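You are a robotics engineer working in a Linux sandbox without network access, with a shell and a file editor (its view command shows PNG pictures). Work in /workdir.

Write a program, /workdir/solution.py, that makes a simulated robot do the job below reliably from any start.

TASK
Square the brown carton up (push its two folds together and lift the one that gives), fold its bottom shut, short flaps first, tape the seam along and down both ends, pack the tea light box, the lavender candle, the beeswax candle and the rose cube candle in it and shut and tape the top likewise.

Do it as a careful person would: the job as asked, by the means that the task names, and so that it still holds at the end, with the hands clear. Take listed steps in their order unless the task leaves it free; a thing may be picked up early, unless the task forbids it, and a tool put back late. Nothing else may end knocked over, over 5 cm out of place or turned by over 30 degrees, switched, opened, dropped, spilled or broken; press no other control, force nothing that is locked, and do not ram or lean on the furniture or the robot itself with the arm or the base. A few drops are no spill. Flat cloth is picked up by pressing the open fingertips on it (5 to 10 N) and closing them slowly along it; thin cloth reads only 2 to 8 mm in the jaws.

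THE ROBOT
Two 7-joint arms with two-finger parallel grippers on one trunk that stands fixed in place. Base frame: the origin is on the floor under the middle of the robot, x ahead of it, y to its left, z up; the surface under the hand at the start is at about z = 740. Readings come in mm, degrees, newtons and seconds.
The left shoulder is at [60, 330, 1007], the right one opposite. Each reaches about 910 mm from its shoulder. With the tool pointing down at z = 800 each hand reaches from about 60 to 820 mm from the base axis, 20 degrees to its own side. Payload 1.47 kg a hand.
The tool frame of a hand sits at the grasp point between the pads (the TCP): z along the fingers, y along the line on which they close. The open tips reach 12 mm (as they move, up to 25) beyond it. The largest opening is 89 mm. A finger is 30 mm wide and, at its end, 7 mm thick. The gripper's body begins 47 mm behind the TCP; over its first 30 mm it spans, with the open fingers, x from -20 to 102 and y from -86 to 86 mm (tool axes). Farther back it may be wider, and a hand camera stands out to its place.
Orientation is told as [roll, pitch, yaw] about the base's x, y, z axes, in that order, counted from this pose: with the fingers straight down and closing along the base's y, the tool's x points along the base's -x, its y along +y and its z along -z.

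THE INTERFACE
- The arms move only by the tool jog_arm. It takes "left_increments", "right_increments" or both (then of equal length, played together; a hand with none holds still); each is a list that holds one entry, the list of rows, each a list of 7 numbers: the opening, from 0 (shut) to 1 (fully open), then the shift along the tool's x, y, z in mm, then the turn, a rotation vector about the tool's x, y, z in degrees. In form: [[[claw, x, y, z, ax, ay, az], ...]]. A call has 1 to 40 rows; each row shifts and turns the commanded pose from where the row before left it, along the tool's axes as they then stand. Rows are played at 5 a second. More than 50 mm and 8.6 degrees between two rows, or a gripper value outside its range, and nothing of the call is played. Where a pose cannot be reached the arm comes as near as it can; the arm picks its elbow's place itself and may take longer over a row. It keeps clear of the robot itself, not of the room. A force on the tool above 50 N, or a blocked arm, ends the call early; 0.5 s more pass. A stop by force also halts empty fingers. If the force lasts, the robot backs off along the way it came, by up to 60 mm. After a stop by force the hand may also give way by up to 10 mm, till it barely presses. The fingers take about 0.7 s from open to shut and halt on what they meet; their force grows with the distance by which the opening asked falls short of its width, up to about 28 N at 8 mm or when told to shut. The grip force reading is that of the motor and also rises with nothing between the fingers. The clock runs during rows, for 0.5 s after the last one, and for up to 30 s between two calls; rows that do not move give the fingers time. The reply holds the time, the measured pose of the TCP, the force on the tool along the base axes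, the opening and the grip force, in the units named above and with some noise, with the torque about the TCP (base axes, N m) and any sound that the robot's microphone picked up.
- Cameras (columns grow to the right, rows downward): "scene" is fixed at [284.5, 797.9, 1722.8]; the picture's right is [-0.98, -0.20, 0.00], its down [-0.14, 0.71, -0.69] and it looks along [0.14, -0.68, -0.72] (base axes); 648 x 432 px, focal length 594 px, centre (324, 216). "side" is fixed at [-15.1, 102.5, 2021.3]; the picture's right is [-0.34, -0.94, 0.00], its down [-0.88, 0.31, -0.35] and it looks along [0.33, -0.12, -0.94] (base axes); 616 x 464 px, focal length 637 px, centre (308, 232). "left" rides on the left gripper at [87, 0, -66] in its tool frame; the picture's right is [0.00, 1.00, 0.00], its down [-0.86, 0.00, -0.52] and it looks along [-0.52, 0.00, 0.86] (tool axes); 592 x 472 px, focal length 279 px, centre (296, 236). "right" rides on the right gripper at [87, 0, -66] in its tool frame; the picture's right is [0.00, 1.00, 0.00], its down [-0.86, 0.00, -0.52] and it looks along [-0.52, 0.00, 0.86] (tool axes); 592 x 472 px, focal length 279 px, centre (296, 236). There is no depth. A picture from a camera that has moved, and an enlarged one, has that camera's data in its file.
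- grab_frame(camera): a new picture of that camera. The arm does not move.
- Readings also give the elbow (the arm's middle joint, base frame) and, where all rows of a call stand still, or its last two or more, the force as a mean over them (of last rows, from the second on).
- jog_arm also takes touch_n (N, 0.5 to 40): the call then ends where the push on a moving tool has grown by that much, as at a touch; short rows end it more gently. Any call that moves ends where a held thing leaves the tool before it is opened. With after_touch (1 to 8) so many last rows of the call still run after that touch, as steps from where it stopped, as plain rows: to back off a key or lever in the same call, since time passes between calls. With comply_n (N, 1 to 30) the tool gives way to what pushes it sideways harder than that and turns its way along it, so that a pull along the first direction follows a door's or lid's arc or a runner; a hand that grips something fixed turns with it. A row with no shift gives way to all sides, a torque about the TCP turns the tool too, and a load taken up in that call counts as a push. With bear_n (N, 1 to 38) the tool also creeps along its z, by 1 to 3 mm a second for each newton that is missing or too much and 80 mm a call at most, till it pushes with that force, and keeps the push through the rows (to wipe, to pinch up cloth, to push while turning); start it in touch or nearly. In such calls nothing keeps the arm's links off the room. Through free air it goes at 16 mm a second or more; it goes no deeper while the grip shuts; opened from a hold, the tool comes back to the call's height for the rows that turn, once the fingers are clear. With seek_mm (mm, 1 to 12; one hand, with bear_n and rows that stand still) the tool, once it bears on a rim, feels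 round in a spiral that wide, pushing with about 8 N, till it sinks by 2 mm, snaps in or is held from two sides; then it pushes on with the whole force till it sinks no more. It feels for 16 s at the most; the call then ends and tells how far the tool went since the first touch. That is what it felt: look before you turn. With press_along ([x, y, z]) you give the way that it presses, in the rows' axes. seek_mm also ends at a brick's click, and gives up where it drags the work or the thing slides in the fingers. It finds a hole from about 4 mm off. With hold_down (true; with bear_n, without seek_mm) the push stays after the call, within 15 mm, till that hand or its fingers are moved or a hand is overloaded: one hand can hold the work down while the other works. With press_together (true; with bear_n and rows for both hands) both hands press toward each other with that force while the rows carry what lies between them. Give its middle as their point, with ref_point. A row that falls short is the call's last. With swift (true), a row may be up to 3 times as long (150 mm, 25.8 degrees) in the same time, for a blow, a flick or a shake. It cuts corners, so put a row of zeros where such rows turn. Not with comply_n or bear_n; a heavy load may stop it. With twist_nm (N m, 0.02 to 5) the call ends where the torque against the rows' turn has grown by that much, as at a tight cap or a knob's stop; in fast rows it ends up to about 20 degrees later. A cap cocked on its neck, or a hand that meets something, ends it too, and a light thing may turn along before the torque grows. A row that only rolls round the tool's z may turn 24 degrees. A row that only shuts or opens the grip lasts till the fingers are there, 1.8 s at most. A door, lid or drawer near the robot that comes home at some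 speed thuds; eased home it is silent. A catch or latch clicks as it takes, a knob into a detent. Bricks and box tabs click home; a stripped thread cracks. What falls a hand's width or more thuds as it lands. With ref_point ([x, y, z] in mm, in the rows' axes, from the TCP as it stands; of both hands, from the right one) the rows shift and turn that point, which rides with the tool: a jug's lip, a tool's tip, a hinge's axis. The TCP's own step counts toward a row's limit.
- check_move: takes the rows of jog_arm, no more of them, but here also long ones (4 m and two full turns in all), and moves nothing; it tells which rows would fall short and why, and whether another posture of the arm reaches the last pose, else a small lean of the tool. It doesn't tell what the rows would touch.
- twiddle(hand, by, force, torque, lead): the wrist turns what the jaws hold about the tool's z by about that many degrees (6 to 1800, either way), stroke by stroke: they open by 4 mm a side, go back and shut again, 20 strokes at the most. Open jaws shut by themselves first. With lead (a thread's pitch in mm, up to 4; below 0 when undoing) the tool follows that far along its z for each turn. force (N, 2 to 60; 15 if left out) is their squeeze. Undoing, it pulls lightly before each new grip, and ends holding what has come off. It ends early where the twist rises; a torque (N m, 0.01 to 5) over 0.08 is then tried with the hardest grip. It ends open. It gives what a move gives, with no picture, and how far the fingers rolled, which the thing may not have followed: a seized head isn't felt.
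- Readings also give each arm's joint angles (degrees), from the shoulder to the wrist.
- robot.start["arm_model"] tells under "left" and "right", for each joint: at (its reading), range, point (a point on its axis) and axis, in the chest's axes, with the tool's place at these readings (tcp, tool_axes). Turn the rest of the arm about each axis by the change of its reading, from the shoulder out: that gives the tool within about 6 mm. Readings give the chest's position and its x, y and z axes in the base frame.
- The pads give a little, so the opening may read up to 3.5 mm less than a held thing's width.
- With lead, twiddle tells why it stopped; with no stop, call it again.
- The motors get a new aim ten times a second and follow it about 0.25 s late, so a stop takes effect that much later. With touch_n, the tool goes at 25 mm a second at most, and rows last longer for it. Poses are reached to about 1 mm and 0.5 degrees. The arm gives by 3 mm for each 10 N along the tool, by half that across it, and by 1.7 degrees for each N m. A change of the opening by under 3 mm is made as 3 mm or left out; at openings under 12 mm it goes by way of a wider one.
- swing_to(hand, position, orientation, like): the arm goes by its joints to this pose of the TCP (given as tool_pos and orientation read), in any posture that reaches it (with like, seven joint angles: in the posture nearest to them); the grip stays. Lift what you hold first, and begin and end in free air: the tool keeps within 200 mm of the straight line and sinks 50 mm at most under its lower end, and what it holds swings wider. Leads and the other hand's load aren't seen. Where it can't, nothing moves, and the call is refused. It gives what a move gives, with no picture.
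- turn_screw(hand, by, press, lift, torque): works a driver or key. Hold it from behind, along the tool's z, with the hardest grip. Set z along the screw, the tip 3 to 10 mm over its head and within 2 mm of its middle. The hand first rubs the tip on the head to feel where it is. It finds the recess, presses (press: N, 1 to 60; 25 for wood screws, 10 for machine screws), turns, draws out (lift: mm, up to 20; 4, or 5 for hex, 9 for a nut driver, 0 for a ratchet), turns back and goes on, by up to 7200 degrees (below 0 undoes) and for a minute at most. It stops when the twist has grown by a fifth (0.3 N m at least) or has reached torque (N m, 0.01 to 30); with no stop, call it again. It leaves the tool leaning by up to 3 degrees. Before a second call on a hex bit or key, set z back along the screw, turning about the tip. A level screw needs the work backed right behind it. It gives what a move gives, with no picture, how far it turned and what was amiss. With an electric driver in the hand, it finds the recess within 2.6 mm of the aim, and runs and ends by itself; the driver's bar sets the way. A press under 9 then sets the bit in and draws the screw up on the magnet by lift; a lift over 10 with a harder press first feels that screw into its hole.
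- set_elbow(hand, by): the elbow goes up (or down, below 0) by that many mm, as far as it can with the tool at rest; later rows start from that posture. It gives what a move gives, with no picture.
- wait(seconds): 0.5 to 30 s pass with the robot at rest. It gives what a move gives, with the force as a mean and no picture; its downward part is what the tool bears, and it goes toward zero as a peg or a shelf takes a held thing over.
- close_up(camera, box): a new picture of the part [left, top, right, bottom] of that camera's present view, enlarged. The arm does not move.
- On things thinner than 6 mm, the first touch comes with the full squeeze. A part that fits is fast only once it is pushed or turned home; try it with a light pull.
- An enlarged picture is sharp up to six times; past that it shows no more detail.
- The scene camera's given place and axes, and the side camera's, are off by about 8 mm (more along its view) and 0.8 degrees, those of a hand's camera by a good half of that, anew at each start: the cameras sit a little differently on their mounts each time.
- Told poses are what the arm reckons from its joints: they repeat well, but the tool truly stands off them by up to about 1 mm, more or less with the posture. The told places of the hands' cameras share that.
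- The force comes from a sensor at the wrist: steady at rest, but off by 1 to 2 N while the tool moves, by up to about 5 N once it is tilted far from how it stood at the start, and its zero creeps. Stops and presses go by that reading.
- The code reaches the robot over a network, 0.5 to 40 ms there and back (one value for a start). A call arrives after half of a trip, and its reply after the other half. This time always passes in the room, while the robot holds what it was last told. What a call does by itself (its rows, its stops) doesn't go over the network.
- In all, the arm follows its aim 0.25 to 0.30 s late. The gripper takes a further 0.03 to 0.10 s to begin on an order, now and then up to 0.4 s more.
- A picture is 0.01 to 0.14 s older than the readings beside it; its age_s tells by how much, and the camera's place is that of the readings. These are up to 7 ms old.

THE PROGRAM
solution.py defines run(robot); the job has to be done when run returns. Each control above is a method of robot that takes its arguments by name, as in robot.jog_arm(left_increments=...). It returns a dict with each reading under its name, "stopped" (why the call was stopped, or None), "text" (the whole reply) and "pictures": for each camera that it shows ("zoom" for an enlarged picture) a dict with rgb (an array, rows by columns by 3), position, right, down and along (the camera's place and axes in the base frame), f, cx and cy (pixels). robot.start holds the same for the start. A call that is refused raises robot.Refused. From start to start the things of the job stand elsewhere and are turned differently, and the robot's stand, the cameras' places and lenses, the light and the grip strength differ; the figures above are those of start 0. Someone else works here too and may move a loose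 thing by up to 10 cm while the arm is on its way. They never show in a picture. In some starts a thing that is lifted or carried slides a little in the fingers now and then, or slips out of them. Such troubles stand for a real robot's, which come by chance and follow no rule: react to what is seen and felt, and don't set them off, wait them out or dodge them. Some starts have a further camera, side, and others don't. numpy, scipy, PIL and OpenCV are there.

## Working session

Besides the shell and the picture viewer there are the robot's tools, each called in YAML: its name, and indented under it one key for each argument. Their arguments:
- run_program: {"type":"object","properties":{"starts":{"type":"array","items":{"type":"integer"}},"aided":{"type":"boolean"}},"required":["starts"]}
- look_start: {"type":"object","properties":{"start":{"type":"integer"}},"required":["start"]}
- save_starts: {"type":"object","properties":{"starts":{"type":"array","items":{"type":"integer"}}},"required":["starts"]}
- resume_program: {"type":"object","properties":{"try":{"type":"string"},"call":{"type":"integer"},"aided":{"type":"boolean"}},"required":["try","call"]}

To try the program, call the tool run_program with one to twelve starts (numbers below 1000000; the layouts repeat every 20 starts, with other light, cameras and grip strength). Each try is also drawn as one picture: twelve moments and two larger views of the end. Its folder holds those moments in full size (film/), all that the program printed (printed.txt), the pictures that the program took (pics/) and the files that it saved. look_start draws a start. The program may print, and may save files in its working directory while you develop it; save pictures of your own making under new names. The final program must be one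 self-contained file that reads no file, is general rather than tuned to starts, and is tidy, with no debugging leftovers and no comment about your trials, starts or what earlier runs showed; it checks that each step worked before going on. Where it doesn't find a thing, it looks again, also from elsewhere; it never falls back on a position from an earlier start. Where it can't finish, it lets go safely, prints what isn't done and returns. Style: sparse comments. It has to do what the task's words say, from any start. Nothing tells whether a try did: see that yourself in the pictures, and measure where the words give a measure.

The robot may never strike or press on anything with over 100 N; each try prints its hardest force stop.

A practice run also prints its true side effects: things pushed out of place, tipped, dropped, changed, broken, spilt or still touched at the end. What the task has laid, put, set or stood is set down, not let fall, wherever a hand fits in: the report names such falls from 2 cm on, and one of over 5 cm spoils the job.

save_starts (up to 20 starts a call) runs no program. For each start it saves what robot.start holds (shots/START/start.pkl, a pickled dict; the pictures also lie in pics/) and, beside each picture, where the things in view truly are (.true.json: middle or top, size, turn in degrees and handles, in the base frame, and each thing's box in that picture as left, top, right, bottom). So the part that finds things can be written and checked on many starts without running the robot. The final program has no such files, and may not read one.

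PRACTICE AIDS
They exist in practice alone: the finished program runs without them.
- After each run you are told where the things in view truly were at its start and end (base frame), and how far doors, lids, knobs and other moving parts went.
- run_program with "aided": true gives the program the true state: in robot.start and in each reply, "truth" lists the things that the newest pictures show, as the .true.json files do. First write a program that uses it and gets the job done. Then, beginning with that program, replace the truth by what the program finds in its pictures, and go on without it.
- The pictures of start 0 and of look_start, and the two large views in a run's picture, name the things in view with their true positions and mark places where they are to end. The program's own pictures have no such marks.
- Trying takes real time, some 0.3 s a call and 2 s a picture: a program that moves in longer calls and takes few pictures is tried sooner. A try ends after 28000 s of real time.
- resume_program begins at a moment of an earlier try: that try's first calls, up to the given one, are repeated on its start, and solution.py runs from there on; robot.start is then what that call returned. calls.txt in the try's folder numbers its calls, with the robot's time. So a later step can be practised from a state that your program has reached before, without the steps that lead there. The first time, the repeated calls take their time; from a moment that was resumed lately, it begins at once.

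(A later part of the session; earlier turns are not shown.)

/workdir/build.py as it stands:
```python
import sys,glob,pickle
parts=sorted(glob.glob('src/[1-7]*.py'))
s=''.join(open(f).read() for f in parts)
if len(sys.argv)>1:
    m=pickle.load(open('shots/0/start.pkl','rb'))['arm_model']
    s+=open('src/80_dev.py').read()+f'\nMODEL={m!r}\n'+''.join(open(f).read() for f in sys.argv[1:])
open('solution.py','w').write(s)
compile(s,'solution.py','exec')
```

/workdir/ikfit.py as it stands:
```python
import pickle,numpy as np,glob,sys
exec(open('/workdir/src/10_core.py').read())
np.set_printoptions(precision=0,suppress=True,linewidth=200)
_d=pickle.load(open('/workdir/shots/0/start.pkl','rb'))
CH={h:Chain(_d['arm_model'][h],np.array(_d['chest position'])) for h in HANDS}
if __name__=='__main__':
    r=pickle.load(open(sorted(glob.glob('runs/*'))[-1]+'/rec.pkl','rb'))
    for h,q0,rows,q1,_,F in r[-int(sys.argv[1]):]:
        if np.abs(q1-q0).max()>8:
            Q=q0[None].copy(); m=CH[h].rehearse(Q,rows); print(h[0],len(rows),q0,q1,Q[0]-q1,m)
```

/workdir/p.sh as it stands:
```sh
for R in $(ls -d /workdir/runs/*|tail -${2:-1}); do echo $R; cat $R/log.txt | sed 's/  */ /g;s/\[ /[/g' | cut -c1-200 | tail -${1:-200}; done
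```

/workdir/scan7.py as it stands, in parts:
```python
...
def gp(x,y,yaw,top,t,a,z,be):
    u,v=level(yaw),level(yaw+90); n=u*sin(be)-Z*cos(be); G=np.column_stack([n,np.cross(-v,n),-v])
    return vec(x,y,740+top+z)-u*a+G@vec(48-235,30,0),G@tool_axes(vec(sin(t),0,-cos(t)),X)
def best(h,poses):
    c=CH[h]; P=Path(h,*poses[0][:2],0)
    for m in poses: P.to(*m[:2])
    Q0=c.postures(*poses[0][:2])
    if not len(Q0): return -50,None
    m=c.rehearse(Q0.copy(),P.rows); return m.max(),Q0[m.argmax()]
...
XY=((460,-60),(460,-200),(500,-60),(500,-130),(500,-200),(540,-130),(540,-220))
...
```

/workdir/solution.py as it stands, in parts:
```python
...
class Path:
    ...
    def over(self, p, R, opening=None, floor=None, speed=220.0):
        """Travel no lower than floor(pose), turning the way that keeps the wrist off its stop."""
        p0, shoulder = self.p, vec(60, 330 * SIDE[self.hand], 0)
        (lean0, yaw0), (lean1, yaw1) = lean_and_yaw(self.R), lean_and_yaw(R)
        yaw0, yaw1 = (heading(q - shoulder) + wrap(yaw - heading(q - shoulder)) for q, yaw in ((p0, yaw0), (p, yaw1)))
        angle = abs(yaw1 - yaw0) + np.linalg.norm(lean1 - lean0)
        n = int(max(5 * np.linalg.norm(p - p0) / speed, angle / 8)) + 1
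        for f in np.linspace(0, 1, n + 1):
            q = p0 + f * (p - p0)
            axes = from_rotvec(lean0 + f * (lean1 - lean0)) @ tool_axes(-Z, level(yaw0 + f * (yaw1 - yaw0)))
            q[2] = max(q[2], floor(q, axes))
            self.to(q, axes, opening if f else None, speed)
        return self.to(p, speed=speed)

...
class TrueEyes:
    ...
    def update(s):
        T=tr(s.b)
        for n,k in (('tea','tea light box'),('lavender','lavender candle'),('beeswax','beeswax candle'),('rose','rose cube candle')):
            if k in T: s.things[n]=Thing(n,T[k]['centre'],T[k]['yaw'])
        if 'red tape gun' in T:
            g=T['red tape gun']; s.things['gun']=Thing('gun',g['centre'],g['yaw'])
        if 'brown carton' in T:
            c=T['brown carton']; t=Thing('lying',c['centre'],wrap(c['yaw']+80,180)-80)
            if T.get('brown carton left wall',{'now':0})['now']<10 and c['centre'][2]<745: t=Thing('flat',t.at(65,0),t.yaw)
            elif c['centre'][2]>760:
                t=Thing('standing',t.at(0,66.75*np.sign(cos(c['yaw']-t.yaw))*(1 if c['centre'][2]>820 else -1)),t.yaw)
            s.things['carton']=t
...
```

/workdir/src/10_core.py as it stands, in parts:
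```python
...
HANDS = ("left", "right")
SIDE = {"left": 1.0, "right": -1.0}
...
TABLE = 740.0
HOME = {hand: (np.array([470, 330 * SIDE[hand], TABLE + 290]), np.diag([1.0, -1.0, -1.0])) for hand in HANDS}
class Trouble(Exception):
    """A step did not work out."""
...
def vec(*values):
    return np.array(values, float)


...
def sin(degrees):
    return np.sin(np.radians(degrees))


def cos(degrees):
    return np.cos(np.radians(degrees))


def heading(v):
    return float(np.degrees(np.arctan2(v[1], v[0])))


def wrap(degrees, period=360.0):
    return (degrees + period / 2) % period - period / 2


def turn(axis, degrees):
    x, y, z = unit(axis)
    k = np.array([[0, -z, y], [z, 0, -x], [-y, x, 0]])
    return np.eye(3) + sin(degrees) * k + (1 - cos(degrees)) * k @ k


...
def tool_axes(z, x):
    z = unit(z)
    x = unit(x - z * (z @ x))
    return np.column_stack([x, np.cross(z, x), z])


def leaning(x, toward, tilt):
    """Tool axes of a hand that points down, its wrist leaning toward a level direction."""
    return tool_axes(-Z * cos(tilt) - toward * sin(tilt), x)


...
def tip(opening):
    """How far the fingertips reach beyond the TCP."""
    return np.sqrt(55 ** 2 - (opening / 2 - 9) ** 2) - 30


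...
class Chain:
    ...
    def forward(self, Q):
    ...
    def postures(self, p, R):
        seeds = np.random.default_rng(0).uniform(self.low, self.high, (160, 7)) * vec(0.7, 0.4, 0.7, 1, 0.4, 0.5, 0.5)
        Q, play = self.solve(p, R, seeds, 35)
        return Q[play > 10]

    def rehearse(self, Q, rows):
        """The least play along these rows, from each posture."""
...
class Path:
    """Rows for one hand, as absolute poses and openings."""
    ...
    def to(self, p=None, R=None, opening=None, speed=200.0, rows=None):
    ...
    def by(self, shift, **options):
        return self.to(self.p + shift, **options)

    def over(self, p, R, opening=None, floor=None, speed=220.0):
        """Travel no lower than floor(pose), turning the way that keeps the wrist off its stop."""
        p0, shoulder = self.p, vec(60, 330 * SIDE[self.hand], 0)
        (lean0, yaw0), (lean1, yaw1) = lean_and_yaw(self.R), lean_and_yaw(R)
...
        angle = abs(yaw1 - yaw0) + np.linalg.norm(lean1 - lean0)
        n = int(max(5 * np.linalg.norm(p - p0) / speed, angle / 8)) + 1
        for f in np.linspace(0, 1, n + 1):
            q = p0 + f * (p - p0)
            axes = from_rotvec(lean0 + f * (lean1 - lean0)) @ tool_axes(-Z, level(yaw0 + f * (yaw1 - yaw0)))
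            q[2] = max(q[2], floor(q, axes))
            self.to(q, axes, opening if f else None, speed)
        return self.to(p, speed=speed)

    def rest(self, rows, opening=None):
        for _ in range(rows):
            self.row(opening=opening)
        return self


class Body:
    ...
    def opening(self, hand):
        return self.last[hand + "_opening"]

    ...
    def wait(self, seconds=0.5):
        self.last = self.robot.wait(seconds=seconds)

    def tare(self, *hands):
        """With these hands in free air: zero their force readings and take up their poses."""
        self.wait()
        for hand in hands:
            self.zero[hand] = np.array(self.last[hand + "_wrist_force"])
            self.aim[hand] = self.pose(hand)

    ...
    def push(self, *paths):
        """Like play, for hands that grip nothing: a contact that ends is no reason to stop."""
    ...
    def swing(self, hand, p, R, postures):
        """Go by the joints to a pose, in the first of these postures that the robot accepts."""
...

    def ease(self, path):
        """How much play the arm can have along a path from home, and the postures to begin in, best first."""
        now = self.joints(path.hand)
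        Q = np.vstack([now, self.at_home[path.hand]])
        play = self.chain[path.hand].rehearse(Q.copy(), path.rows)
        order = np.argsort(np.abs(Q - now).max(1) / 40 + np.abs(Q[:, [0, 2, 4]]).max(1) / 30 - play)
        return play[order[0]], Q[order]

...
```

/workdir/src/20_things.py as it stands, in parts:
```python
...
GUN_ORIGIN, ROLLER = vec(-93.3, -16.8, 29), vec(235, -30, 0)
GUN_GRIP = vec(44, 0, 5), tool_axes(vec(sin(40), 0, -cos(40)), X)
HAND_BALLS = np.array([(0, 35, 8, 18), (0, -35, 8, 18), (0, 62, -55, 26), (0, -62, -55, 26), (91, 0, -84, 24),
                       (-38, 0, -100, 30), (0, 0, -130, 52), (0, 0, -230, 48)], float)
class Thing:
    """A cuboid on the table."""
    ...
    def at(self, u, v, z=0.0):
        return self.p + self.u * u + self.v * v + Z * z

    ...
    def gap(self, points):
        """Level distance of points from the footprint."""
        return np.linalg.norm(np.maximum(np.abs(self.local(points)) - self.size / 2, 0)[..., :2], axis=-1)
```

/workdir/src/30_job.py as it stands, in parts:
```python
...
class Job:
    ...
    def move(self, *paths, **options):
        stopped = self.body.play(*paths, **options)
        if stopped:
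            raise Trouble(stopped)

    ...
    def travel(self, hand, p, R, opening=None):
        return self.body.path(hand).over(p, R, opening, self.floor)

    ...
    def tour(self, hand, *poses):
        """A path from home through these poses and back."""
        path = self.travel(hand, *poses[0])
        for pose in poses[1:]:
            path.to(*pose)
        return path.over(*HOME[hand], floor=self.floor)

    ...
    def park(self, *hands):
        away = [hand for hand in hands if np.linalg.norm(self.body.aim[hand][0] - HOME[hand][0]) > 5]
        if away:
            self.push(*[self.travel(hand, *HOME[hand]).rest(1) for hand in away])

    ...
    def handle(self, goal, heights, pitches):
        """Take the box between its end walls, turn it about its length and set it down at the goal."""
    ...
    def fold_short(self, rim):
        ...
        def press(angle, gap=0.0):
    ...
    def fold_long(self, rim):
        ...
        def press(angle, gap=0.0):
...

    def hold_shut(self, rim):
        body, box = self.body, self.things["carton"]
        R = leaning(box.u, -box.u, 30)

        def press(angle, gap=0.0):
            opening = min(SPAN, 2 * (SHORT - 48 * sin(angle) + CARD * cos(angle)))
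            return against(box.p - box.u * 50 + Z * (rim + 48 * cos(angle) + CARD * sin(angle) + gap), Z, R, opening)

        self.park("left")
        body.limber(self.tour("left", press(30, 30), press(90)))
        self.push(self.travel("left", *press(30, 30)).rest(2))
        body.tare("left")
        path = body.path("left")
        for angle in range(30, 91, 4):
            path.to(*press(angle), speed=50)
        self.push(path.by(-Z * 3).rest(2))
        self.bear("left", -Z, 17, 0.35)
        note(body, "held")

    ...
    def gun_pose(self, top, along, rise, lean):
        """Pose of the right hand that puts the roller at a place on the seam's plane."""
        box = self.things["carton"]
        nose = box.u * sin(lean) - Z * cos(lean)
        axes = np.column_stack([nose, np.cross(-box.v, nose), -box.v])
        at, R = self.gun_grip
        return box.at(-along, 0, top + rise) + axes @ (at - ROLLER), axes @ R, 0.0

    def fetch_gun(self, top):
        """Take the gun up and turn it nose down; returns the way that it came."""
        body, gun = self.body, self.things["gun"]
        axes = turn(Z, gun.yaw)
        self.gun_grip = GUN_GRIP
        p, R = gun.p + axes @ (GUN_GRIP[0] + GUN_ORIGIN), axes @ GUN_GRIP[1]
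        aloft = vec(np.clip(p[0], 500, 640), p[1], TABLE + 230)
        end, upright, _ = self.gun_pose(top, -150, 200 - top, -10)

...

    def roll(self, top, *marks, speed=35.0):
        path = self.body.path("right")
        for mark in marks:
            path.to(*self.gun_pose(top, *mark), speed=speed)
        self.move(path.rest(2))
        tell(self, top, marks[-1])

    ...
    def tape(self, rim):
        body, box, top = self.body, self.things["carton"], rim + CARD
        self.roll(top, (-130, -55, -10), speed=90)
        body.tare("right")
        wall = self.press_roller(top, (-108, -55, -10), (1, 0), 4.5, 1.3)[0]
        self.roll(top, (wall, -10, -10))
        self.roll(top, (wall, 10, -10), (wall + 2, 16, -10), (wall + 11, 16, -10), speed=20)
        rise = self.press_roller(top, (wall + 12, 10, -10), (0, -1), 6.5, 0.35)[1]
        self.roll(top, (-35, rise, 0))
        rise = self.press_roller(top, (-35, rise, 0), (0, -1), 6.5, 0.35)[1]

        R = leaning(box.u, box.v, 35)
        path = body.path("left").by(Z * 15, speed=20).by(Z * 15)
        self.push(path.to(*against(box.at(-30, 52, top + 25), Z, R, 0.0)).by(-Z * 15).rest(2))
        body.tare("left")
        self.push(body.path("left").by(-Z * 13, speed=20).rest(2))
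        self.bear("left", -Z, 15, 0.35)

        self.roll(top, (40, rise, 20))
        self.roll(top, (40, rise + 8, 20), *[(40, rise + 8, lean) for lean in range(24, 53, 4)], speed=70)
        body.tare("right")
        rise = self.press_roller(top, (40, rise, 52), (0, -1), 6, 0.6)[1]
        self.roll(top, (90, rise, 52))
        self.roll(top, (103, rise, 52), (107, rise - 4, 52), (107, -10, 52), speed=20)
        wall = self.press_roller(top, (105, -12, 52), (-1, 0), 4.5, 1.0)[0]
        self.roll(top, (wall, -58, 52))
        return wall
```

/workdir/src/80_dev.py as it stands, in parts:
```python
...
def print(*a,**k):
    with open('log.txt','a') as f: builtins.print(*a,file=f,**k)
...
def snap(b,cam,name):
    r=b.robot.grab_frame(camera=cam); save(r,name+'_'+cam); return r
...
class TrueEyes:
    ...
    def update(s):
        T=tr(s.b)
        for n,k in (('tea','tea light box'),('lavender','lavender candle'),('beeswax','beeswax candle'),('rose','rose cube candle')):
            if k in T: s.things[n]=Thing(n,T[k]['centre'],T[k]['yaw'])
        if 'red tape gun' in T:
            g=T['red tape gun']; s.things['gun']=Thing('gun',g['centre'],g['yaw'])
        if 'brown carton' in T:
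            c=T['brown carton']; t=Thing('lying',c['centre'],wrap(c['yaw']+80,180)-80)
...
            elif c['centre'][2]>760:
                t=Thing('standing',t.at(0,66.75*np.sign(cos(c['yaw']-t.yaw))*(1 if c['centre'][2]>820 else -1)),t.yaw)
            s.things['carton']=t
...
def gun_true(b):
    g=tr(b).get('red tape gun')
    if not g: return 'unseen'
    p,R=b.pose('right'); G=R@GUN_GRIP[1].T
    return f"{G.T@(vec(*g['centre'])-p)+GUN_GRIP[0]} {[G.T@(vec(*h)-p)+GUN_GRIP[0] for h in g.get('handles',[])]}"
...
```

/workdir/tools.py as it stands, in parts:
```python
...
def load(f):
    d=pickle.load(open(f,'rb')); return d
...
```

View /workdir/v/m.png

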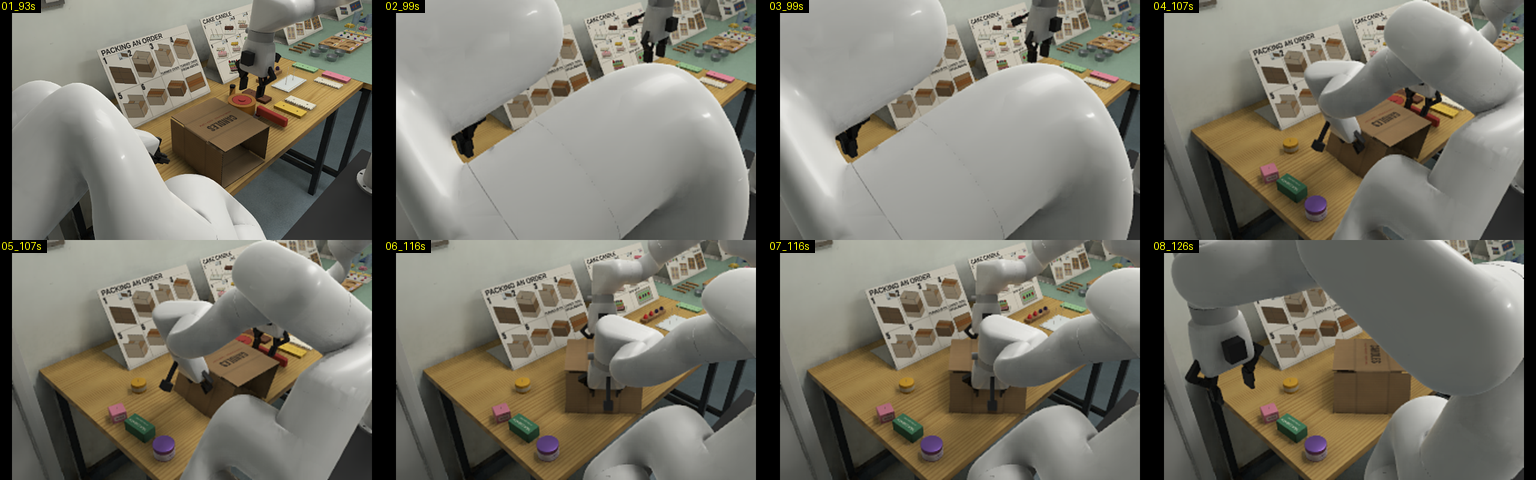

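```bash
cd /workdir && python3 - <<'E'
s=open('src/10_core.py').read()
old=s[s.index("        yaw0, yaw1 = (heading(q - shoulder)"):s.index("        angle = abs(yaw1 - yaw0)")]
new='''        middles = [heading(q - shoulder) + 40 * SIDE[self.hand] for q in (p0, p)]
        yaw0, yaw1 = (middle + wrap(yaw - middle) for middle, yaw in zip(middles, (yaw0, yaw1)))
'''
s=s.replace(old,new)
open('src/10_core.py','w').write(s)
s=open('src/80_dev.py').read()
old=s[s.index("            if T.get('brown carton left wall'"):s.index("            elif c['centre'][2]>760")]
new='''            walls=[v['now'] for n,v in T.items() if n.endswith(' wall')]
            if c['centre'][2]<745 and (any(abs(w-90)>80 for w in walls) if walls else s.things['carton'].kind=='flat'): t=Thing('flat',t.at(65,0),t.yaw)
'''
s=s.replace(old,new)
open('src/80_dev.py','w').write(s)
E
cat > reach.py <<'E'
"""offline: play of each step from HOME"""
import glob,pickle,sys
from multiprocessing import Pool
exec(''.join(open(f).read() for f in sorted(glob.glob('/workdir/src/[1-7]*.py'))))
np.set_printoptions(precision=0,suppress=True,linewidth=200)
D=pickle.load(open('/workdir/shots/0/start.pkl','rb'))
def note(*a,**k): pass
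class Done(Exception): pass
class Fake: start=D
class B(Body):
    def limber(s,*paths):
        o=[s.ease(p) for p in paths]; i=int(np.argmax([x[0] for x in o])); s.got.append(o[i][0]); s.q.append(o[i][1][0]); return i
    def play(s,*a,**k): raise Done
    def joints(s,h): return vec(0,-13,0,120,0,73,0)
b=B(Fake,D['arm_model'])
class E: things={}
j=Job(b,E)
def step(kind,W,f,*a):
    b.got=[];b.q=[]; b.aim=dict(HOME); j.things['carton']=Thing(kind,*W)
    try: f(*a)
    except Done: pass
    return '/'.join('%d'%g for g in b.got)
def job(a):
    x,y,d=a; W=((x,y),heading(vec(x-60,y-330))+d)
    o=[f'{x} {y} {W[1]:.0f}:']
    for p in (70,60,50): o.append('up%d '%p+step('lying',W,j.handle,Thing('standing',*W),(68.5,116),(p,p-90)))
    for rim in (166.7,105):
        o.append('| s '+step('standing',W,j.fold_short,rim)+' l '+step('standing',W,j.fold_long,rim)+' h '+step('standing',W,j.hold_shut,rim)+' g')
        for g in ((429,-337,9),(557,-381,-5),(480,-500,0)):
            j.things['gun']=Thing('gun',g[:2],g[2]); o.append(step('standing',W,j.fetch_gun,rim+3.5))
    return ' '.join(o)
if __name__=='__main__':
    with Pool() as P:
        for r in P.map(job,[(x,y,d) for x,y in ((450,-70),(450,-140),(450,-210),(500,-70),(500,-140),(500,-210),(540,-180)) for d in (0,-8)]): print(r)
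E
time python3 reach.py
```

```text
450 -70 -46: up70 -10/30 up60 2/19 up50 11/-20 | s 30/30 l 30/30 h 30 g -20 -6 1 | s 30/30 l 30/30 h 30 g -20 -6 1
450 -70 -54: up70 -4/30 up60 2/30 up50 7/11 | s 30/30 l 29/30 h 30 g -20 9 10 | s 30/30 l 30/30 h 30 g -20 9 10
450 -140 -50: up70 -11/30 up60 -2/30 up50 6/14 | s 30/30 l 30/30 h 30 g -20 -6 -13 | s 30/30 l 30/30 h 30 g -20 -6 -13
450 -140 -58: up70 -9/30 up60 1/30 up50 10/27 | s 30/30 l 30/30 h 30 g -20 6 7 | s 30/30 l 30/30 h 30 g -20 6 7
450 -210 -54: up70 -12/30 up60 1/30 up50 7/24 | s 29/30 l 30/30 h 30 g -20 -5 -27 | s 29/30 l 30/30 h 30 g -20 4 -27
450 -210 -62: up70 -2/30 up60 6/30 up50 11/30 | s 30/30 l 30/30 h 30 g -20 2 2 | s 30/30 l 30/30 h 30 g -20 2 2
500 -70 -42: up70 -11/1 up60 -5/-20 up50 6/-20 | s 29/30 l 30/30 h 30 g -20 -2 -26 | s 30/30 l 30/30 h 30 g -20 -6 -22
500 -70 -50: up70 -12/19 up60 4/-22 up50 10/-20 | s 30/30 l 30/30 h 30 g -20 1 3 | s 30/30 l 30/30 h 30 g -20 1 3
500 -140 -47: up70 -11/19 up60 2/-20 up50 6/-20 | s 29/30 l 30/30 h 30 g -20 -6 -26 | s 29/30 l 30/30 h 30 g -20 -6 -20
500 -140 -55: up70 -7/30 up60 4/10 up50 9/-22 | s 30/30 l 30/30 h 30 g -20 0 1 | s 30/30 l 30/30 h 30 g -20 0 1
500 -210 -51: up70 -12/25 up60 0/4 up50 6/-21 | s 30/30 l 30/30 h 30 g -20 -5 -26 | s 29/30 l 30/30 h 26 g -20 2 -22
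500 -210 -59: up70 -4/30 up60 6/18 up50 13/-20 | s 30/30 l 30/30 h 30 g -20 -5 -16 | s 30/30 l 29/30 h 29 g -20 -5 -16
540 -180 -47: up70 -12/-20 up60 0/-21 up50 8/-20 | s 29/22 l 30/30 h 30 g -20 -6 -26 | s 30/30 l 29/30 h 27 g -20 2 -20
540 -180 -55: up70 -4/7 up60 6/-20 up50 14/-20 | s 30/30 l 30/30 h 30 g -20 -6 -26 | s 30/30 l 29/30 h 29 g -20 -6 -20
real	0m18.239s
user	0m31.905s
sys	0m0.099s
```

```bash
cd /workdir
cat > scan8.py <<'E'
from scan7 import *
def why(h,q):
    c=CH[h]; here,R,pts,ax=c.forward(q[None]); J=np.concatenate([np.cross(ax,here[:,None]-pts)/300,ax],2)
    s,e,w=pts[0,1],pts[0,3],pts[0,5]
    v=np.r_[np.minimum(q-c.low,c.high-q),(np.linalg.norm(w-s)-222)/2,(e[2]-s[2]+30)/4,200*np.linalg.svd(J[0],compute_uv=False)[-1]-20]
    return v
M=((-130,12,-10),(-130,-55,-10),(-110,-55,-10),(-110,12,-10),(-35,12,0),(40,12,20),(40,12,52),(110,12,52),(110,-60,52),(110,-60,35),(150,-60,40))
def seg(x,y,yaw,top,t,marks,detail=False):
    poses=[gp(x,y,yaw,top,t,*m) for m in marks]; m,q=best('right',poses)
    if not detail: return m
    P=Path('right',*poses[0],0)
    Q=q[None].copy()
    for p in poses:
        P.rows=[]; P.to(*p); CH['right'].rehearse(Q,P.rows); print(Q[0],why('right',Q[0])[7:])
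def job(a): return '%3d/%3d'%tuple(seg(*a[:3],top,a[3],M) for top in (170,108))
if __name__=='__main__':
    print(XY)
    with Pool() as P:
        for t in (24,34,44):
            for yaw in (-60,-66,-72,-78):
                print('tape',t,yaw,' |'.join(P.map(job,[(x,y,yaw,t) for x,y in XY])))
    for top in (170,108): seg(500,-130,-68,top,34,M,True); print()
E
time python3 scan8.py
```

```text
((460, -60), (460, -200), (500, -60), (500, -130), (500, -200), (540, -130), (540, -220))
tape 24 -60  25/ 24 | 13/ 12 | 25/ 26 | 18/ 24 |  9/ 19 | 16/ 22 | 17/ 22
tape 24 -66  28/ 24 | 13/ 15 | 25/ 25 | 23/ 24 | 12/ 24 | 21/ 26 | 11/ 21
tape 24 -72  28/ 27 | 22/ 16 | 30/ 28 | 26/ 23 | 20/ 22 | 28/ 25 | 19/ 25
tape 24 -78  22/ 21 | 18/ 14 | 30/ 30 | 30/ 27 | 21/ 22 | 30/ 26 | 19/ 25
tape 34 -60  26/ 28 | 25/ 19 | 25/ 26 | 19/ 14 | 25/ 19 | 13/ 10 | 24/  6
tape 34 -66  30/ 29 | 26/ 24 | 30/ 22 | 21/ 23 | 28/ 11 | 20/ 22 | 21/  8
tape 34 -72  30/ 29 | 25/ 21 | 30/ 26 | 30/ 26 | 25/ 18 | 30/ 20 | 21/ 15
tape 34 -78  27/ 22 | 22/ 15 | 30/ 30 | 30/ 26 | 25/ 26 | 30/ 27 | 22/ 22
tape 44 -60  23/ 24 | 21/ 23 | 20/ 20 | 12/ 11 | 23/ 20 | 11/  6 | 19/ 15
tape 44 -66  29/ 30 | 21/ 20 | 27/ 28 | 19/ 18 | 19/ 12 | 16/ 16 | 14/  9
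tape 44 -72  30/ 30 | 16/ 16 | 30/ 30 | 26/ 25 | 19/ 15 | 24/ 24 | 13/ 12
tape 44 -78  30/ 28 | 21/ 21 | 30/ 30 | 30/ 30 | 20/ 22 | 30/ 30 | 19/ 20
[  82.  -77.  -65.  134.  -79.   43. -150.] [74. 29. 53.]
[  81.  -79.  -75.  139.  -89.   37. -147.] [63. 25. 42.]
[  81.  -78.  -74.  140.  -91.   37. -143.] [59. 27. 41.]
[  83.  -76.  -64.  136.  -80.   42. -146.] [70. 31. 52.]
[  86.  -63.  -56.  141.  -87.   44. -129.] [58. 47. 51.]
[  97.  -39.  -43.  138.  -88.   56. -116.] [65. 70. 65.]
[ 106.   -8.  -39.  130.  -86.   68. -118.] [83. 81. 65.]
[ 108.    4.  -38.  120.  -77.   67. -119.] [106.  80.  61.]
[ 107.   11.  -38.  123.  -78.   61. -110.] [99. 77. 61.]
[ 105.   -7.  -41.  131.  -84.   56. -103.] [80. 81. 60.]
[ 108.    5.  -39.  123.  -77.   57. -106.] [99. 80. 58.]

[  79.  -73.  -75.  138.  -85.   32. -148.] [63. 32. 37.]
[  80.  -74.  -86.  140.  -99.   26. -142.] [59. 29. 27.]
[  81.  -73.  -85.  142. -102.   26. -136.] [56. 30. 28.]
[  79.  -71.  -74.  140.  -86.   30. -143.] [60. 35. 35.]
[  84.  -58.  -64.  146.  -98.   35. -121.] [46. 51. 37.]
[  98.  -36.  -49.  143.  -97.   52. -106.] [53. 72. 58.]
[ 110.   -1.  -46.  133.  -88.   62. -109.] [77. 81. 59.]
[ 112.   11.  -43.  123.  -77.   61. -112.] [99. 78. 58.]
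[ 110.   21.  -42.  124.  -77.   55. -102.] [97. 72. 57.]
[109.   2. -48. 133. -88.  49. -93.] [76. 80. 53.]
[110.  14. -44. 125. -78.  51. -98.] [94. 76. 53.]

real	0m7.370s
user	0m12.351s
sys	0m0.106s
```

```bash
cd /workdir && python3 - <<'E'
s=open('src/20_things.py').read()
s=s.replace("GUN_GRIP = vec(44, 0, 5), tool_axes(vec(sin(40), 0, -cos(40)), X)","GUN_GRIP = vec(48, 0, 0), tool_axes(vec(sin(30), 0, -cos(30)), X)\nGUN_BALLS = np.array([(-45, 0, 0, 22), (130, 29, 0, 62), (225, -20, 0, 38)], float)")
open('src/20_things.py','w').write(s)
s=open('src/10_core.py').read()
s=s.replace('''    def ease(self, path):''','''    def glide(self, hand, posture):
        """Go straight through joint space, in short swings."""
        start = self.joints(hand)
        for q in np.linspace(start, posture, int(np.abs(posture - start).max() / 45) + 2)[1:]:
            p, R = self.chain[hand].forward(q[None])[:2]
            self.swing(hand, p[0], R[0], [q])

    def ease(self, path):''')
open('src/10_core.py','w').write(s)
s=open('src/30_job.py').read()
old=s[s.index("    def fetch_gun("):s.index("    def roll(")]
new='''    def gun_room(self, postures):
        """How near the carried gun comes to the carton, the table and the robot in these postures."""
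        p, R, joints, _ = self.body.chain["right"].forward(postures)
        balls = p[:, None] + (GUN_BALLS[:, :3] - GUN_GRIP[0]) @ GUN_GRIP[1] @ R.transpose(0, 2, 1)
        arm = np.concatenate([np.linspace(joints[:, i], joints[:, k], 6, axis=1) for i, k in ((1, 3), (3, 5))], 1)
        box = self.things["carton"]
        gaps = [np.linalg.norm(balls[:, :, None] - arm[:, None], axis=3).min(2) - 65,
                np.maximum(balls[..., 0] - 170, balls[..., 2] - 1100),
                np.maximum(box.gap(balls), balls[..., 2] - TABLE - box.size[2]),
                balls[..., 2] - TABLE - np.interp(balls[..., 0], [640, 780], [70, 270])]
        return np.min(gaps - GUN_BALLS[:, 3])

    def fetch_gun(self, top):
        """Take the gun up and turn it nose down beside the box; returns the way that it came."""
        body, gun, chain = self.body, self.things["gun"], self.body.chain["right"]
        axes = turn(Z, gun.yaw)
        self.gun_grip = GUN_GRIP
        p, R = gun.p + axes @ (GUN_GRIP[0] + GUN_ORIGIN), axes @ GUN_GRIP[1]
        way = [p + Z * 70, vec(np.clip(p[0], 540, 620), min(p[1], -420), TABLE + 370)]
        self.park(*HANDS)
        body.limber(self.tour("right", (p + Z * 80, R), (p, R), *[(q, R) for q in way]))
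        self.push(self.travel("right", p + Z * 80, R, 50).to(p, speed=60).rest(2))
        body.tare("right")
        self.move(body.path("right").rest(5, 0))
        note(body, f"gripped {body.opening('right')}")
        self.move(body.path("right").by(Z * 20, speed=25).to(way[0], speed=80).to(way[1], speed=120).rest(2))
        aloft = body.joints("right")

        path = Path("right", *self.gun_pose(top, *TAPING[0]))
        starts = chain.postures(path.p, path.R)
        for mark in TAPING:
            path.to(*self.gun_pose(top, *mark))
        play = chain.rehearse(starts.copy(), path.rows)
        room = np.array([self.gun_room(np.linspace(aloft, q, 20)) for q in starts])
        best = np.argmax(np.minimum(play, room + 10) - np.abs(starts - aloft).max(1) / 20)
        note(body, f"glide {aloft} {starts[best]} {play[best]:.0f} {room[best]:.0f} of {play.max():.0f}", False)
        if min(play[best], room[best]) < 0:
            raise Trouble("the gun cannot be brought to the carton")
        body.glide("right", starts[best])
        note(body, f"upright {body.opening('right')}")
        return aloft, [p] + way

'''
s=s.replace(old,new)
old=s[s.index("        R = leaning(box.u, box.v, 35)"):s.index('''        body.tare("left")
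        self.push(body.path("left").by(-Z * 13''')]
new='''        self.push(body.path("left").by(Z * 15, speed=20).by(Z * 15).to(*self.beside_seam(top + 25)).by(-Z * 15).rest(2))
'''
s=s.replace(old,new)
s=s.replace('''    def hold_shut(self, rim):''','''    def beside_seam(self, height):
        box = self.things["carton"]
        R = tool_axes(box.u * 0.58 - box.v * 0.5 - Z * 0.64, box.u)
        corner = vec(*(np.sign(-R[2, :2]) * (15, 7)), tip(0))
        return box.at(-70, 58, height) - R @ corner, R, 0.0

    def hold_shut(self, rim):''')
s=s.replace('''press(30, 30), press(90)))''','''press(30, 30), press(90), self.beside_seam(rim)))''')
s=s.replace("self.roll(top, (-130, -55, -10), speed=90)","self.roll(top, (-132, -55, -10), speed=90)")
open('src/30_job.py','w').write(s)
s=open('src/20_things.py').read()
s=s.replace("HAND_BALLS =","""TAPING = ((-145, 60, -10), (-132, -55, -10), (-110, -55, -10), (-110, 12, -10), (-35, 12, 0), (40, 12, 20),
          (40, 12, 52), (110, 12, 52), (110, -60, 52), (110, -60, 35), (160, -60, 40))
HAND_BALLS =""")
open('src/20_things.py','w').write(s)
E
cat > src/m1.py <<'E'
def test(b,j):
    j.things['carton']=Thing('lying',(480,-104),-95)
    j.park(*HANDS)
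    W=((490,-120),-70)
    j.handle(Thing('lying',*W),(68.5,68.5),(0,0))
    j.handle(Thing('standing',*W),(68.5,116),(50,-40))
    j.park(*HANDS); b.wait(); j.eyes.update()
    print(j.things['carton'].p,j.things['carton'].yaw)
    j.fold_short(166.7); j.fold_long(166.7)
    j.park(*HANDS); b.wait(); j.eyes.update()
    print(j.things['carton'].p,j.things['carton'].yaw)
    way=j.fetch_gun(170.2); print(gun_true(b),way); snap(b,'right','hub')
    j.hold_shut(166.7)
E
python3 build.py src/m1.py
```

```text
(no output)
```

resume_program:
  try: "024_start4"
  call: 48
  aided: true

```text
start 4: the program ran to its end; ended at 246 s after 51 calls; force stops 0; side effects: oc gun is still touched; picture: runs/038_start4/film.png
truly, at the start (base frame, mm): brown carton middle [482.0, -59.0, 742.0], turned -95.0 degrees; tea light box middle [532.0, 170.0, 758.0], turned 4.0 degrees; brown carton inside top [437.0, -55.0, 808.0], turned -95.0 degrees; lavender candle middle [429.0, 107.0, 760.0], turned -58.0 degrees; beeswax candle middle [690.0, 51.0, 757.0], turned 45.0 degrees; rose cube candle middle [627.0, 178.0, 758.0], turned -107.0 degrees; brown carton back wall middle [471.0, -188.0, 750.0], turned to 178.0 degrees (shut 90.0, open 0.0); brown carton back bottom flap middle [387.0, -181.0, 750.0], turned to 0.0 degrees (shut 90.0, open 0.0); brown carton front bottom flap middle [398.0, -52.0, 742.0], turned to 0.0 degrees (shut 90.0, open 0.0); brown carton left wall middle [484.0, -29.0, 748.0], turned to 2.0 degrees (shut 90.0, open 0.0); brown carton left bottom flap middle [404.0, -22.0, 748.0], turned to 0.0 degrees (shut 90.0, open 0.0); brown carton back top flap middle [555.0, -195.0, 750.0], turned to 0.0 degrees (shut 90.0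, open 0.0); brown carton front top flap middle [565.0, -66.0, 742.0], turned to 0.0 degrees (shut 90.0, open 0.0); brown carton left top flap middle [564.0, -35.0, 748.0], turned to 0.0 degrees (shut 90.0, open 0.0); red tape gun middle [557.0, -381.0, 769.0], turned -5.0 degrees
truly, at the end (base frame, mm): brown carton middle [425.0, -142.0, 856.0], turned -70.0 degrees; tea light box middle [532.0, 170.0, 758.0], turned 4.0 degrees; brown carton inside top [488.0, -119.0, 901.0], turned -70.0 degrees; lavender candle middle [426.0, 173.0, 760.0], turned -63.0 degrees; beeswax candle middle [690.0, 51.0, 757.0], turned 45.0 degrees; rose cube candle middle [627.0, 178.0, 758.0], turned -107.0 degrees; red tape gun middle [585.0, -407.0, 1109.0], turned -5.0 degrees; brown carton right bottom flap middle [511.0, -179.0, 903.0], turned to 90.2 degrees (shut 90.0, open 0.0); brown carton right wall middle [522.0, -211.0, 856.0], turned to 89.2 degrees (shut 90.0, open 0.0); brown carton front bottom flap middle [448.0, -134.0, 930.0], turned to 46.5 degrees (shut 90.0, open 0.0); brown carton back bottom flap middle [529.0, -105.0, 931.0], turned to 44.5 degrees (shut 90.0, open 0.0); yellow wax sponge middle [460.0, -511.0, 747.0], turned 0.0 degrees; brown wax sponge middle [618.0, -511.0, 747.0], turned 0.0 degrees; brown carton right top flap middle [522.0, -211.0, 777.0], turned to -0.0 degrees (shut 90.0, open 0.0); brown carton left wall middle [455.0, -29.0, 856.0], turned to 89.2 degrees (shut 90.0, open 0.0); brown carton left bottom flap middle [466.0, -60.0, 904.0], turned to 89.4 degrees (shut 90.0, open 0.0)
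truly, parts that move: brown carton back wall turns from 90 (shut) to 0 (open) degrees: 178 at the start, 89.9 to 178 on the way, 90.8 at the end; brown carton back bottom flap turns from 90 (shut) to 0 (open) degrees: 0 at the start, 0 to 77.5 on the way, 44.5 at the end; brown carton front bottom flap turns from 90 (shut) to 0 (open) degrees: 0 at the start, 0 to 80.6 on the way, 46.5 at the end; brown carton left wall turns from 90 (shut) to 0 (open) degrees: 2 at the start, 2 to 90.1 on the way, 89.2 at the end; brown carton left bottom flap turns from 90 (shut) to 0 (open) degrees: 0 at the start, 0 to 148.4 on the way, 89.4 at the end; brown carton back top flap turns from 90 (shut) to 0 (open) degrees: 0 at the start, -0.1 to 1.3 on the way, -0.1 at the end; brown carton front top flap turns from 90 (shut) to 0 (open) degrees: 0 at the start, 0 to 1.6 on the way, 1.6 at the end; brown carton left top flap turns from 90 (shut) to 0 (open) degrees: 0 at the start, 0 to 0 on the way, 0 at the end
```

```bash
cd /workdir && sh p.sh | cut -c1-250; tail -1 runs/038*/calls.txt
```

```text
/workdir/runs/038_start4
 limber left [30] [-65. -26. 55. 120. 21. 77. -18.]
 limber right [30] [0. -13. -0. 120. 0. 73. -0.]
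 111 squeeze -1.5 4.0: lF[-0.2 4.1 0.4] J3:60 rF[-0.5 -3.9 0.1] J4:40 C[480, -104, 742] y-95 t0 
 112 squeeze -2.9 5.9: lF[0.1 5.8 0.3] J3:60 rF[-0.9 -5.9 -0.1] J4:40 C[481, -103, 742] y-95 t0 
 116 turned: lF[-1.4 5.4 0.2] J4:53 rF[1.4 -5.4 -0.5] J4:62 C[490, -120, 754] y-70 t1 
 118 down: lF[-2.6 5.1 3. ] J4:53 rF[1.3 -4.9 -0.3] J4:62 C[490, -120, 742] y-70 t0 
 121 free: lF[0. 0. 0.5] J4:48 rF[-0.2 0.3 -0.3] J4:65 C[489, -119, 742] y-70 t0 
 limber left [14] [-70. -29. 58. 119. 25. 78. -22.]
 limber right [24] [-3. -14. 3. 121. 1. 73. -0.]
 138 squeeze -1.5 3.8: lF[-1.7 3.5 1. ] J4:38 rF[1.5 -3.5 -0.4] J4:37 C[490, -120, 742] y-70 t0 
 139 squeeze -2.9 5.6: lF[-1.8 5. 1.4] J4:38 rF[1.8 -5.6 -0.4] J4:37 C[490, -120, 742] y-70 t0 
 145 turned: lF[-3.6 5. -5.7] J3:48 rF[2.2 -6.7 -1.1] J4:41 C[427, -142, 869] y-70 t91 
 147 down: lF[-4.1 4.8 -4. ] J3:48 rF[2.4 -7.5 1.4] J4:42 C[427, -143, 858] y-70 t91 
 150 free: lF[-1.4 -1.6 -5.6] J3:52 rF[-0.2 -0.7 -0.8] J4:36 C[426, -143, 856] y-70 t90 
[488.7 -120.2 740. ] -70.0
 limber left [30] [2. -13. -2. 120. -1. 73. 0.]
 limber right [30] [2. -13. -2. 120. -0. 73. 0.]
 170 short 15: lF[-1.4 3.5 1.1] J7:39 rF[1.2 -4. 0.2] J4:71 C[427, -142, 856] y-69 t90 Lb=15 Rb=14 
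 176 short 155: lF[0.8 -1.4 2.8] J7:32 rF[-0.5 1.5 2.7] J4:62 C[426, -142, 856] y-70 t90 Lb=145 Rb=147 
 193 short free: lF[0.1 -0.3 -0.2] J7:36 rF[0. 0. -0.3] J4:70 C[426, -142, 856] y-70 t90 
 limber left [30] [-0. -14. -0. 121. 0. 73. 0.]
 limber right [30] [3. -13. -2. 120. -1. 73. 1.]
 207 long 15: lF[4.1 1. -0.5] J7:55 rF[-4.1 -1.4 0.9] J4:39 C[426, -142, 856] y-70 t90 Bb=10 Fb=11 
 210 long 50: lF[2.8 2.9 5.8] J7:57 rF[-3.5 -0.5 5.7] J4:42 C[426, -142, 856] y-70 t90 Bb=39 Fb=43 
 212 long 85: lF[-0.7 1.5 6.7] J7:60 rF[-0.1 1.7 6.9] J4:43 C[426, -142, 856] y-70 t90 Bb=76 Fb=80 
 223 long free: lF[-0.5 -0.1 0. ] J7:54 rF[0.2 0.2 -0.3] J4:36 C[425, -142, 856] y-70 t90 Bb=44 Fb=46 
[487.7 -119.2 740. ] -70.0
 limber right [28] [-90. 51. 117. 117. -43. 92. 37.]
 240 gripped 22.0: lF[2. -2. 2.3] J4:60 rF[2.5 1.2 2.6] J4:37 C[425, -142, 856] y-70 t90 
 glide [-107.1 54.8 124.4 120.7 -59.4 70.6 34.6] [-98.5 79.2 121.6 133.9 -79.6 46.3 -146. ] 20 -11 of 27
TROUBLE Trouble('the gun cannot be brought to the carton') [('run', 821), ('test', 847), ('fetch_gun', 694)]
 246.4 END: l [469.3 330.4 1029.2] F[2.3 -1.9 2.1] o0.0 | r [538.9 -420.6 1109.9] F[0.1 0. -3.8] o22.0 | C[425, -142, 856] y-70 t90 Bb=44 Fb=46 
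99 246.4 s wait
```

```bash
cd /workdir && cat > /tmp/a.py <<'E'
import sys; sys.path.insert(0,'/workdir')
from reach import *
j.things['carton']=Thing('standing',(487.7,-119.2),-70)
Q=np.linspace(vec(-107.1,54.8,124.4,120.7,-59.4,70.6,34.6),vec(-98.5,79.2,121.6,133.9,-79.6,46.3,-146),10)
for q in Q:
    p,R,_,_=b.chain['right'].forward(q[None]); balls=p[:, None] + (GUN_BALLS[:, :3] - GUN_GRIP[0]) @ GUN_GRIP[1] @ R.transpose(0, 2, 1)
    print(p[0],balls[0].ravel(),j.gun_room(q[None]))
E
python3 /tmp/a.py; grep -n "" runs/038*/calls.txt | sed -n '88,96p' | cut -c1-60
```

```text
[ 539. -421. 1110.] [ 446. -413. 1110.  623. -400. 1110.  713. -457. 1111.] 118.69278340331016
[ 545. -412. 1112.] [ 455. -436. 1109.  618. -364. 1110.  722. -387. 1121.] 114.25719963787577
[ 551. -402. 1114.] [ 474. -454. 1113.  604. -334. 1105.  709. -320. 1123.] 81.59721802385218
[ 556. -392. 1117.] [ 498. -464. 1122.  587. -313. 1097.  679. -263. 1116.] 62.922238331552535
[ 559. -380. 1120.] [ 525. -465. 1138.  568. -300. 1086.  640. -222. 1100.] 52.13432506980871
[ 562. -368. 1125.] [ 550. -454. 1158.  553. -297. 1074.  598. -200. 1076.] 40.31691896952566
[ 563. -355. 1130.] [ 569. -432. 1181.  544. -301. 1064.  562. -197. 1046.] 29.935273646821656
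[ 563. -341. 1135.] [ 578. -402. 1204.  543. -310. 1057.  538. -211. 1017.] 6.808896141576042
[ 562. -328. 1142.] [ 577. -367. 1225.  550. -320. 1056.  531. -236.  992.] -11.791292586160992
[ 559. -314. 1149.] [ 564. -329. 1241.  563. -328. 1063.  541. -267.  978.] 20.515045015301098
88:88 211.9 s jog_arm
89:89 220.4 s wait
90:90 223.4 s jog_arm
91:91 228.5 s jog_arm
92:92 229.5 s wait
93:93 232.6 s swing_to
94:94 233.6 s wait
95:95 237.4 s jog_arm
96:96 238.4 s wait
```

```bash
cd /workdir && sed -i 's/TAPING = ((-145, 60, -10)/TAPING = ((-145, 95, -10)/' src/20_things.py
cat > src/m1.py <<'E'
def test(b,j):
    j.things['carton']=box=Thing('standing',(487.7,-119.2),-70); box.size[2]=218; top=170.2
    way=j.fetch_gun(top); print(gun_true(b),way); snap(b,'right','hub')
    T=turn(Y,-3.9); j.gun_grip=(T@(GUN_GRIP[0]-vec(2.5,0,3.7)),T@GUN_GRIP[1])
    j.hold_shut(166.7)
    wall=j.tape(166.7); snap(b,'side','down'); snap(b,'scene','down')
E
python3 build.py src/m1.py
```

```text
(no output)
```

resume_program:
  try: "038_start4"
  call: 92
  aided: true

```text
start 4: the program ran to its end; ended at 323 s after 52 calls; force stops 0; side effects: order carton back bottom is still touched; oc gun is still touched; picture: runs/039_start4/film.png
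truly, at the start (base frame, mm): brown carton middle [482.0, -59.0, 742.0], turned -95.0 degrees; tea light box middle [532.0, 170.0, 758.0], turned 4.0 degrees; brown carton inside top [437.0, -55.0, 808.0], turned -95.0 degrees; lavender candle middle [429.0, 107.0, 760.0], turned -58.0 degrees; beeswax candle middle [690.0, 51.0, 757.0], turned 45.0 degrees; rose cube candle middle [627.0, 178.0, 758.0], turned -107.0 degrees; brown carton back wall middle [471.0, -188.0, 750.0], turned to 178.0 degrees (shut 90.0, open 0.0); brown carton back bottom flap middle [387.0, -181.0, 750.0], turned to 0.0 degrees (shut 90.0, open 0.0); brown carton front bottom flap middle [398.0, -52.0, 742.0], turned to 0.0 degrees (shut 90.0, open 0.0); brown carton left wall middle [484.0, -29.0, 748.0], turned to 2.0 degrees (shut 90.0, open 0.0); brown carton left bottom flap middle [404.0, -22.0, 748.0], turned to 0.0 degrees (shut 90.0, open 0.0); brown carton back top flap middle [555.0, -195.0, 750.0], turned to 0.0 degrees (shut 90.0, open 0.0); brown carton front top flap middle [565.0, -66.0, 742.0], turned to 0.0 degrees (shut 90.0, open 0.0); brown carton left top flap middle [564.0, -35.0, 748.0], turned to 0.0 degrees (shut 90.0, open 0.0); red tape gun middle [557.0, -381.0, 769.0], turned -5.0 degrees
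truly, at the end (base frame, mm): brown carton middle [427.0, -142.0, 856.0], turned -69.0 degrees; tea light box middle [532.0, 170.0, 758.0], turned 4.0 degrees; brown carton inside top [490.0, -118.0, 901.0], turned -69.0 degrees; lavender candle middle [426.0, 173.0, 760.0], turned -63.0 degrees; beeswax candle middle [690.0, 51.0, 757.0], turned 45.0 degrees; rose cube candle middle [627.0, 178.0, 758.0], turned -107.0 degrees; red tape gun middle [460.0, 3.0, 1054.0], turned -74.0 degrees; brown carton left bottom flap middle [467.0, -60.0, 903.0], turned to 90.1 degrees (shut 90.0, open 0.0); brown carton back bottom flap middle [522.0, -108.0, 907.0], turned to 90.4 degrees (shut 90.0, open 0.0); brown carton back wall middle [553.0, -97.0, 856.0], turned to 91.1 degrees (shut 90.0, open 0.0); brown carton left wall middle [456.0, -29.0, 856.0], turned to 88.9 degrees (shut 90.0, open 0.0); brown carton front bottom flap middle [458.0, -130.0, 907.0], turned to 90.3 degrees (shut 90.0, open 0.0); brown carton right bottom flap middle [513.0, -179.0, 903.0], turned to 90.2 degrees (shut 90.0, open 0.0); brown carton left top flap middle [456.0, -29.0, 777.0], turned to 0.0 degrees (shut 90.0, open 0.0); brown carton back top flap middle [552.0, -97.0, 773.0], turned to 2.0 degrees (shut 90.0, open 0.0); brown carton right wall middle [524.0, -210.0, 856.0], turned to 88.9 degrees (shut 90.0, open 0.0)
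truly, parts that move: brown carton back wall turns from 90 (shut) to 0 (open) degrees: 178 at the start, 89.9 to 178 on the way, 91.1 at the end; brown carton back bottom flap turns from 90 (shut) to 0 (open) degrees: 0 at the start, 0 to 90.4 on the way, 90.4 at the end; brown carton front bottom flap turns from 90 (shut) to 0 (open) degrees: 0 at the start, 0 to 90.4 on the way, 90.3 at the end; brown carton left wall turns from 90 (shut) to 0 (open) degrees: 2 at the start, 2 to 90.1 on the way, 88.9 at the end; brown carton left bottom flap turns from 90 (shut) to 0 (open) degrees: 0 at the start, 0 to 148.4 on the way, 90.1 at the end; brown carton back top flap turns from 90 (shut) to 0 (open) degrees: 0 at the start, -0.1 to 2 on the way, 2 at the end; brown carton front top flap turns from 90 (shut) to 0 (open) degrees: 0 at the start, 0 to 1.6 on the way, 0.9 at the end; brown carton left top flap turns from 90 (shut) to 0 (open) degrees: 0 at the start, 0 to 0 on the way, 0 at the end
```

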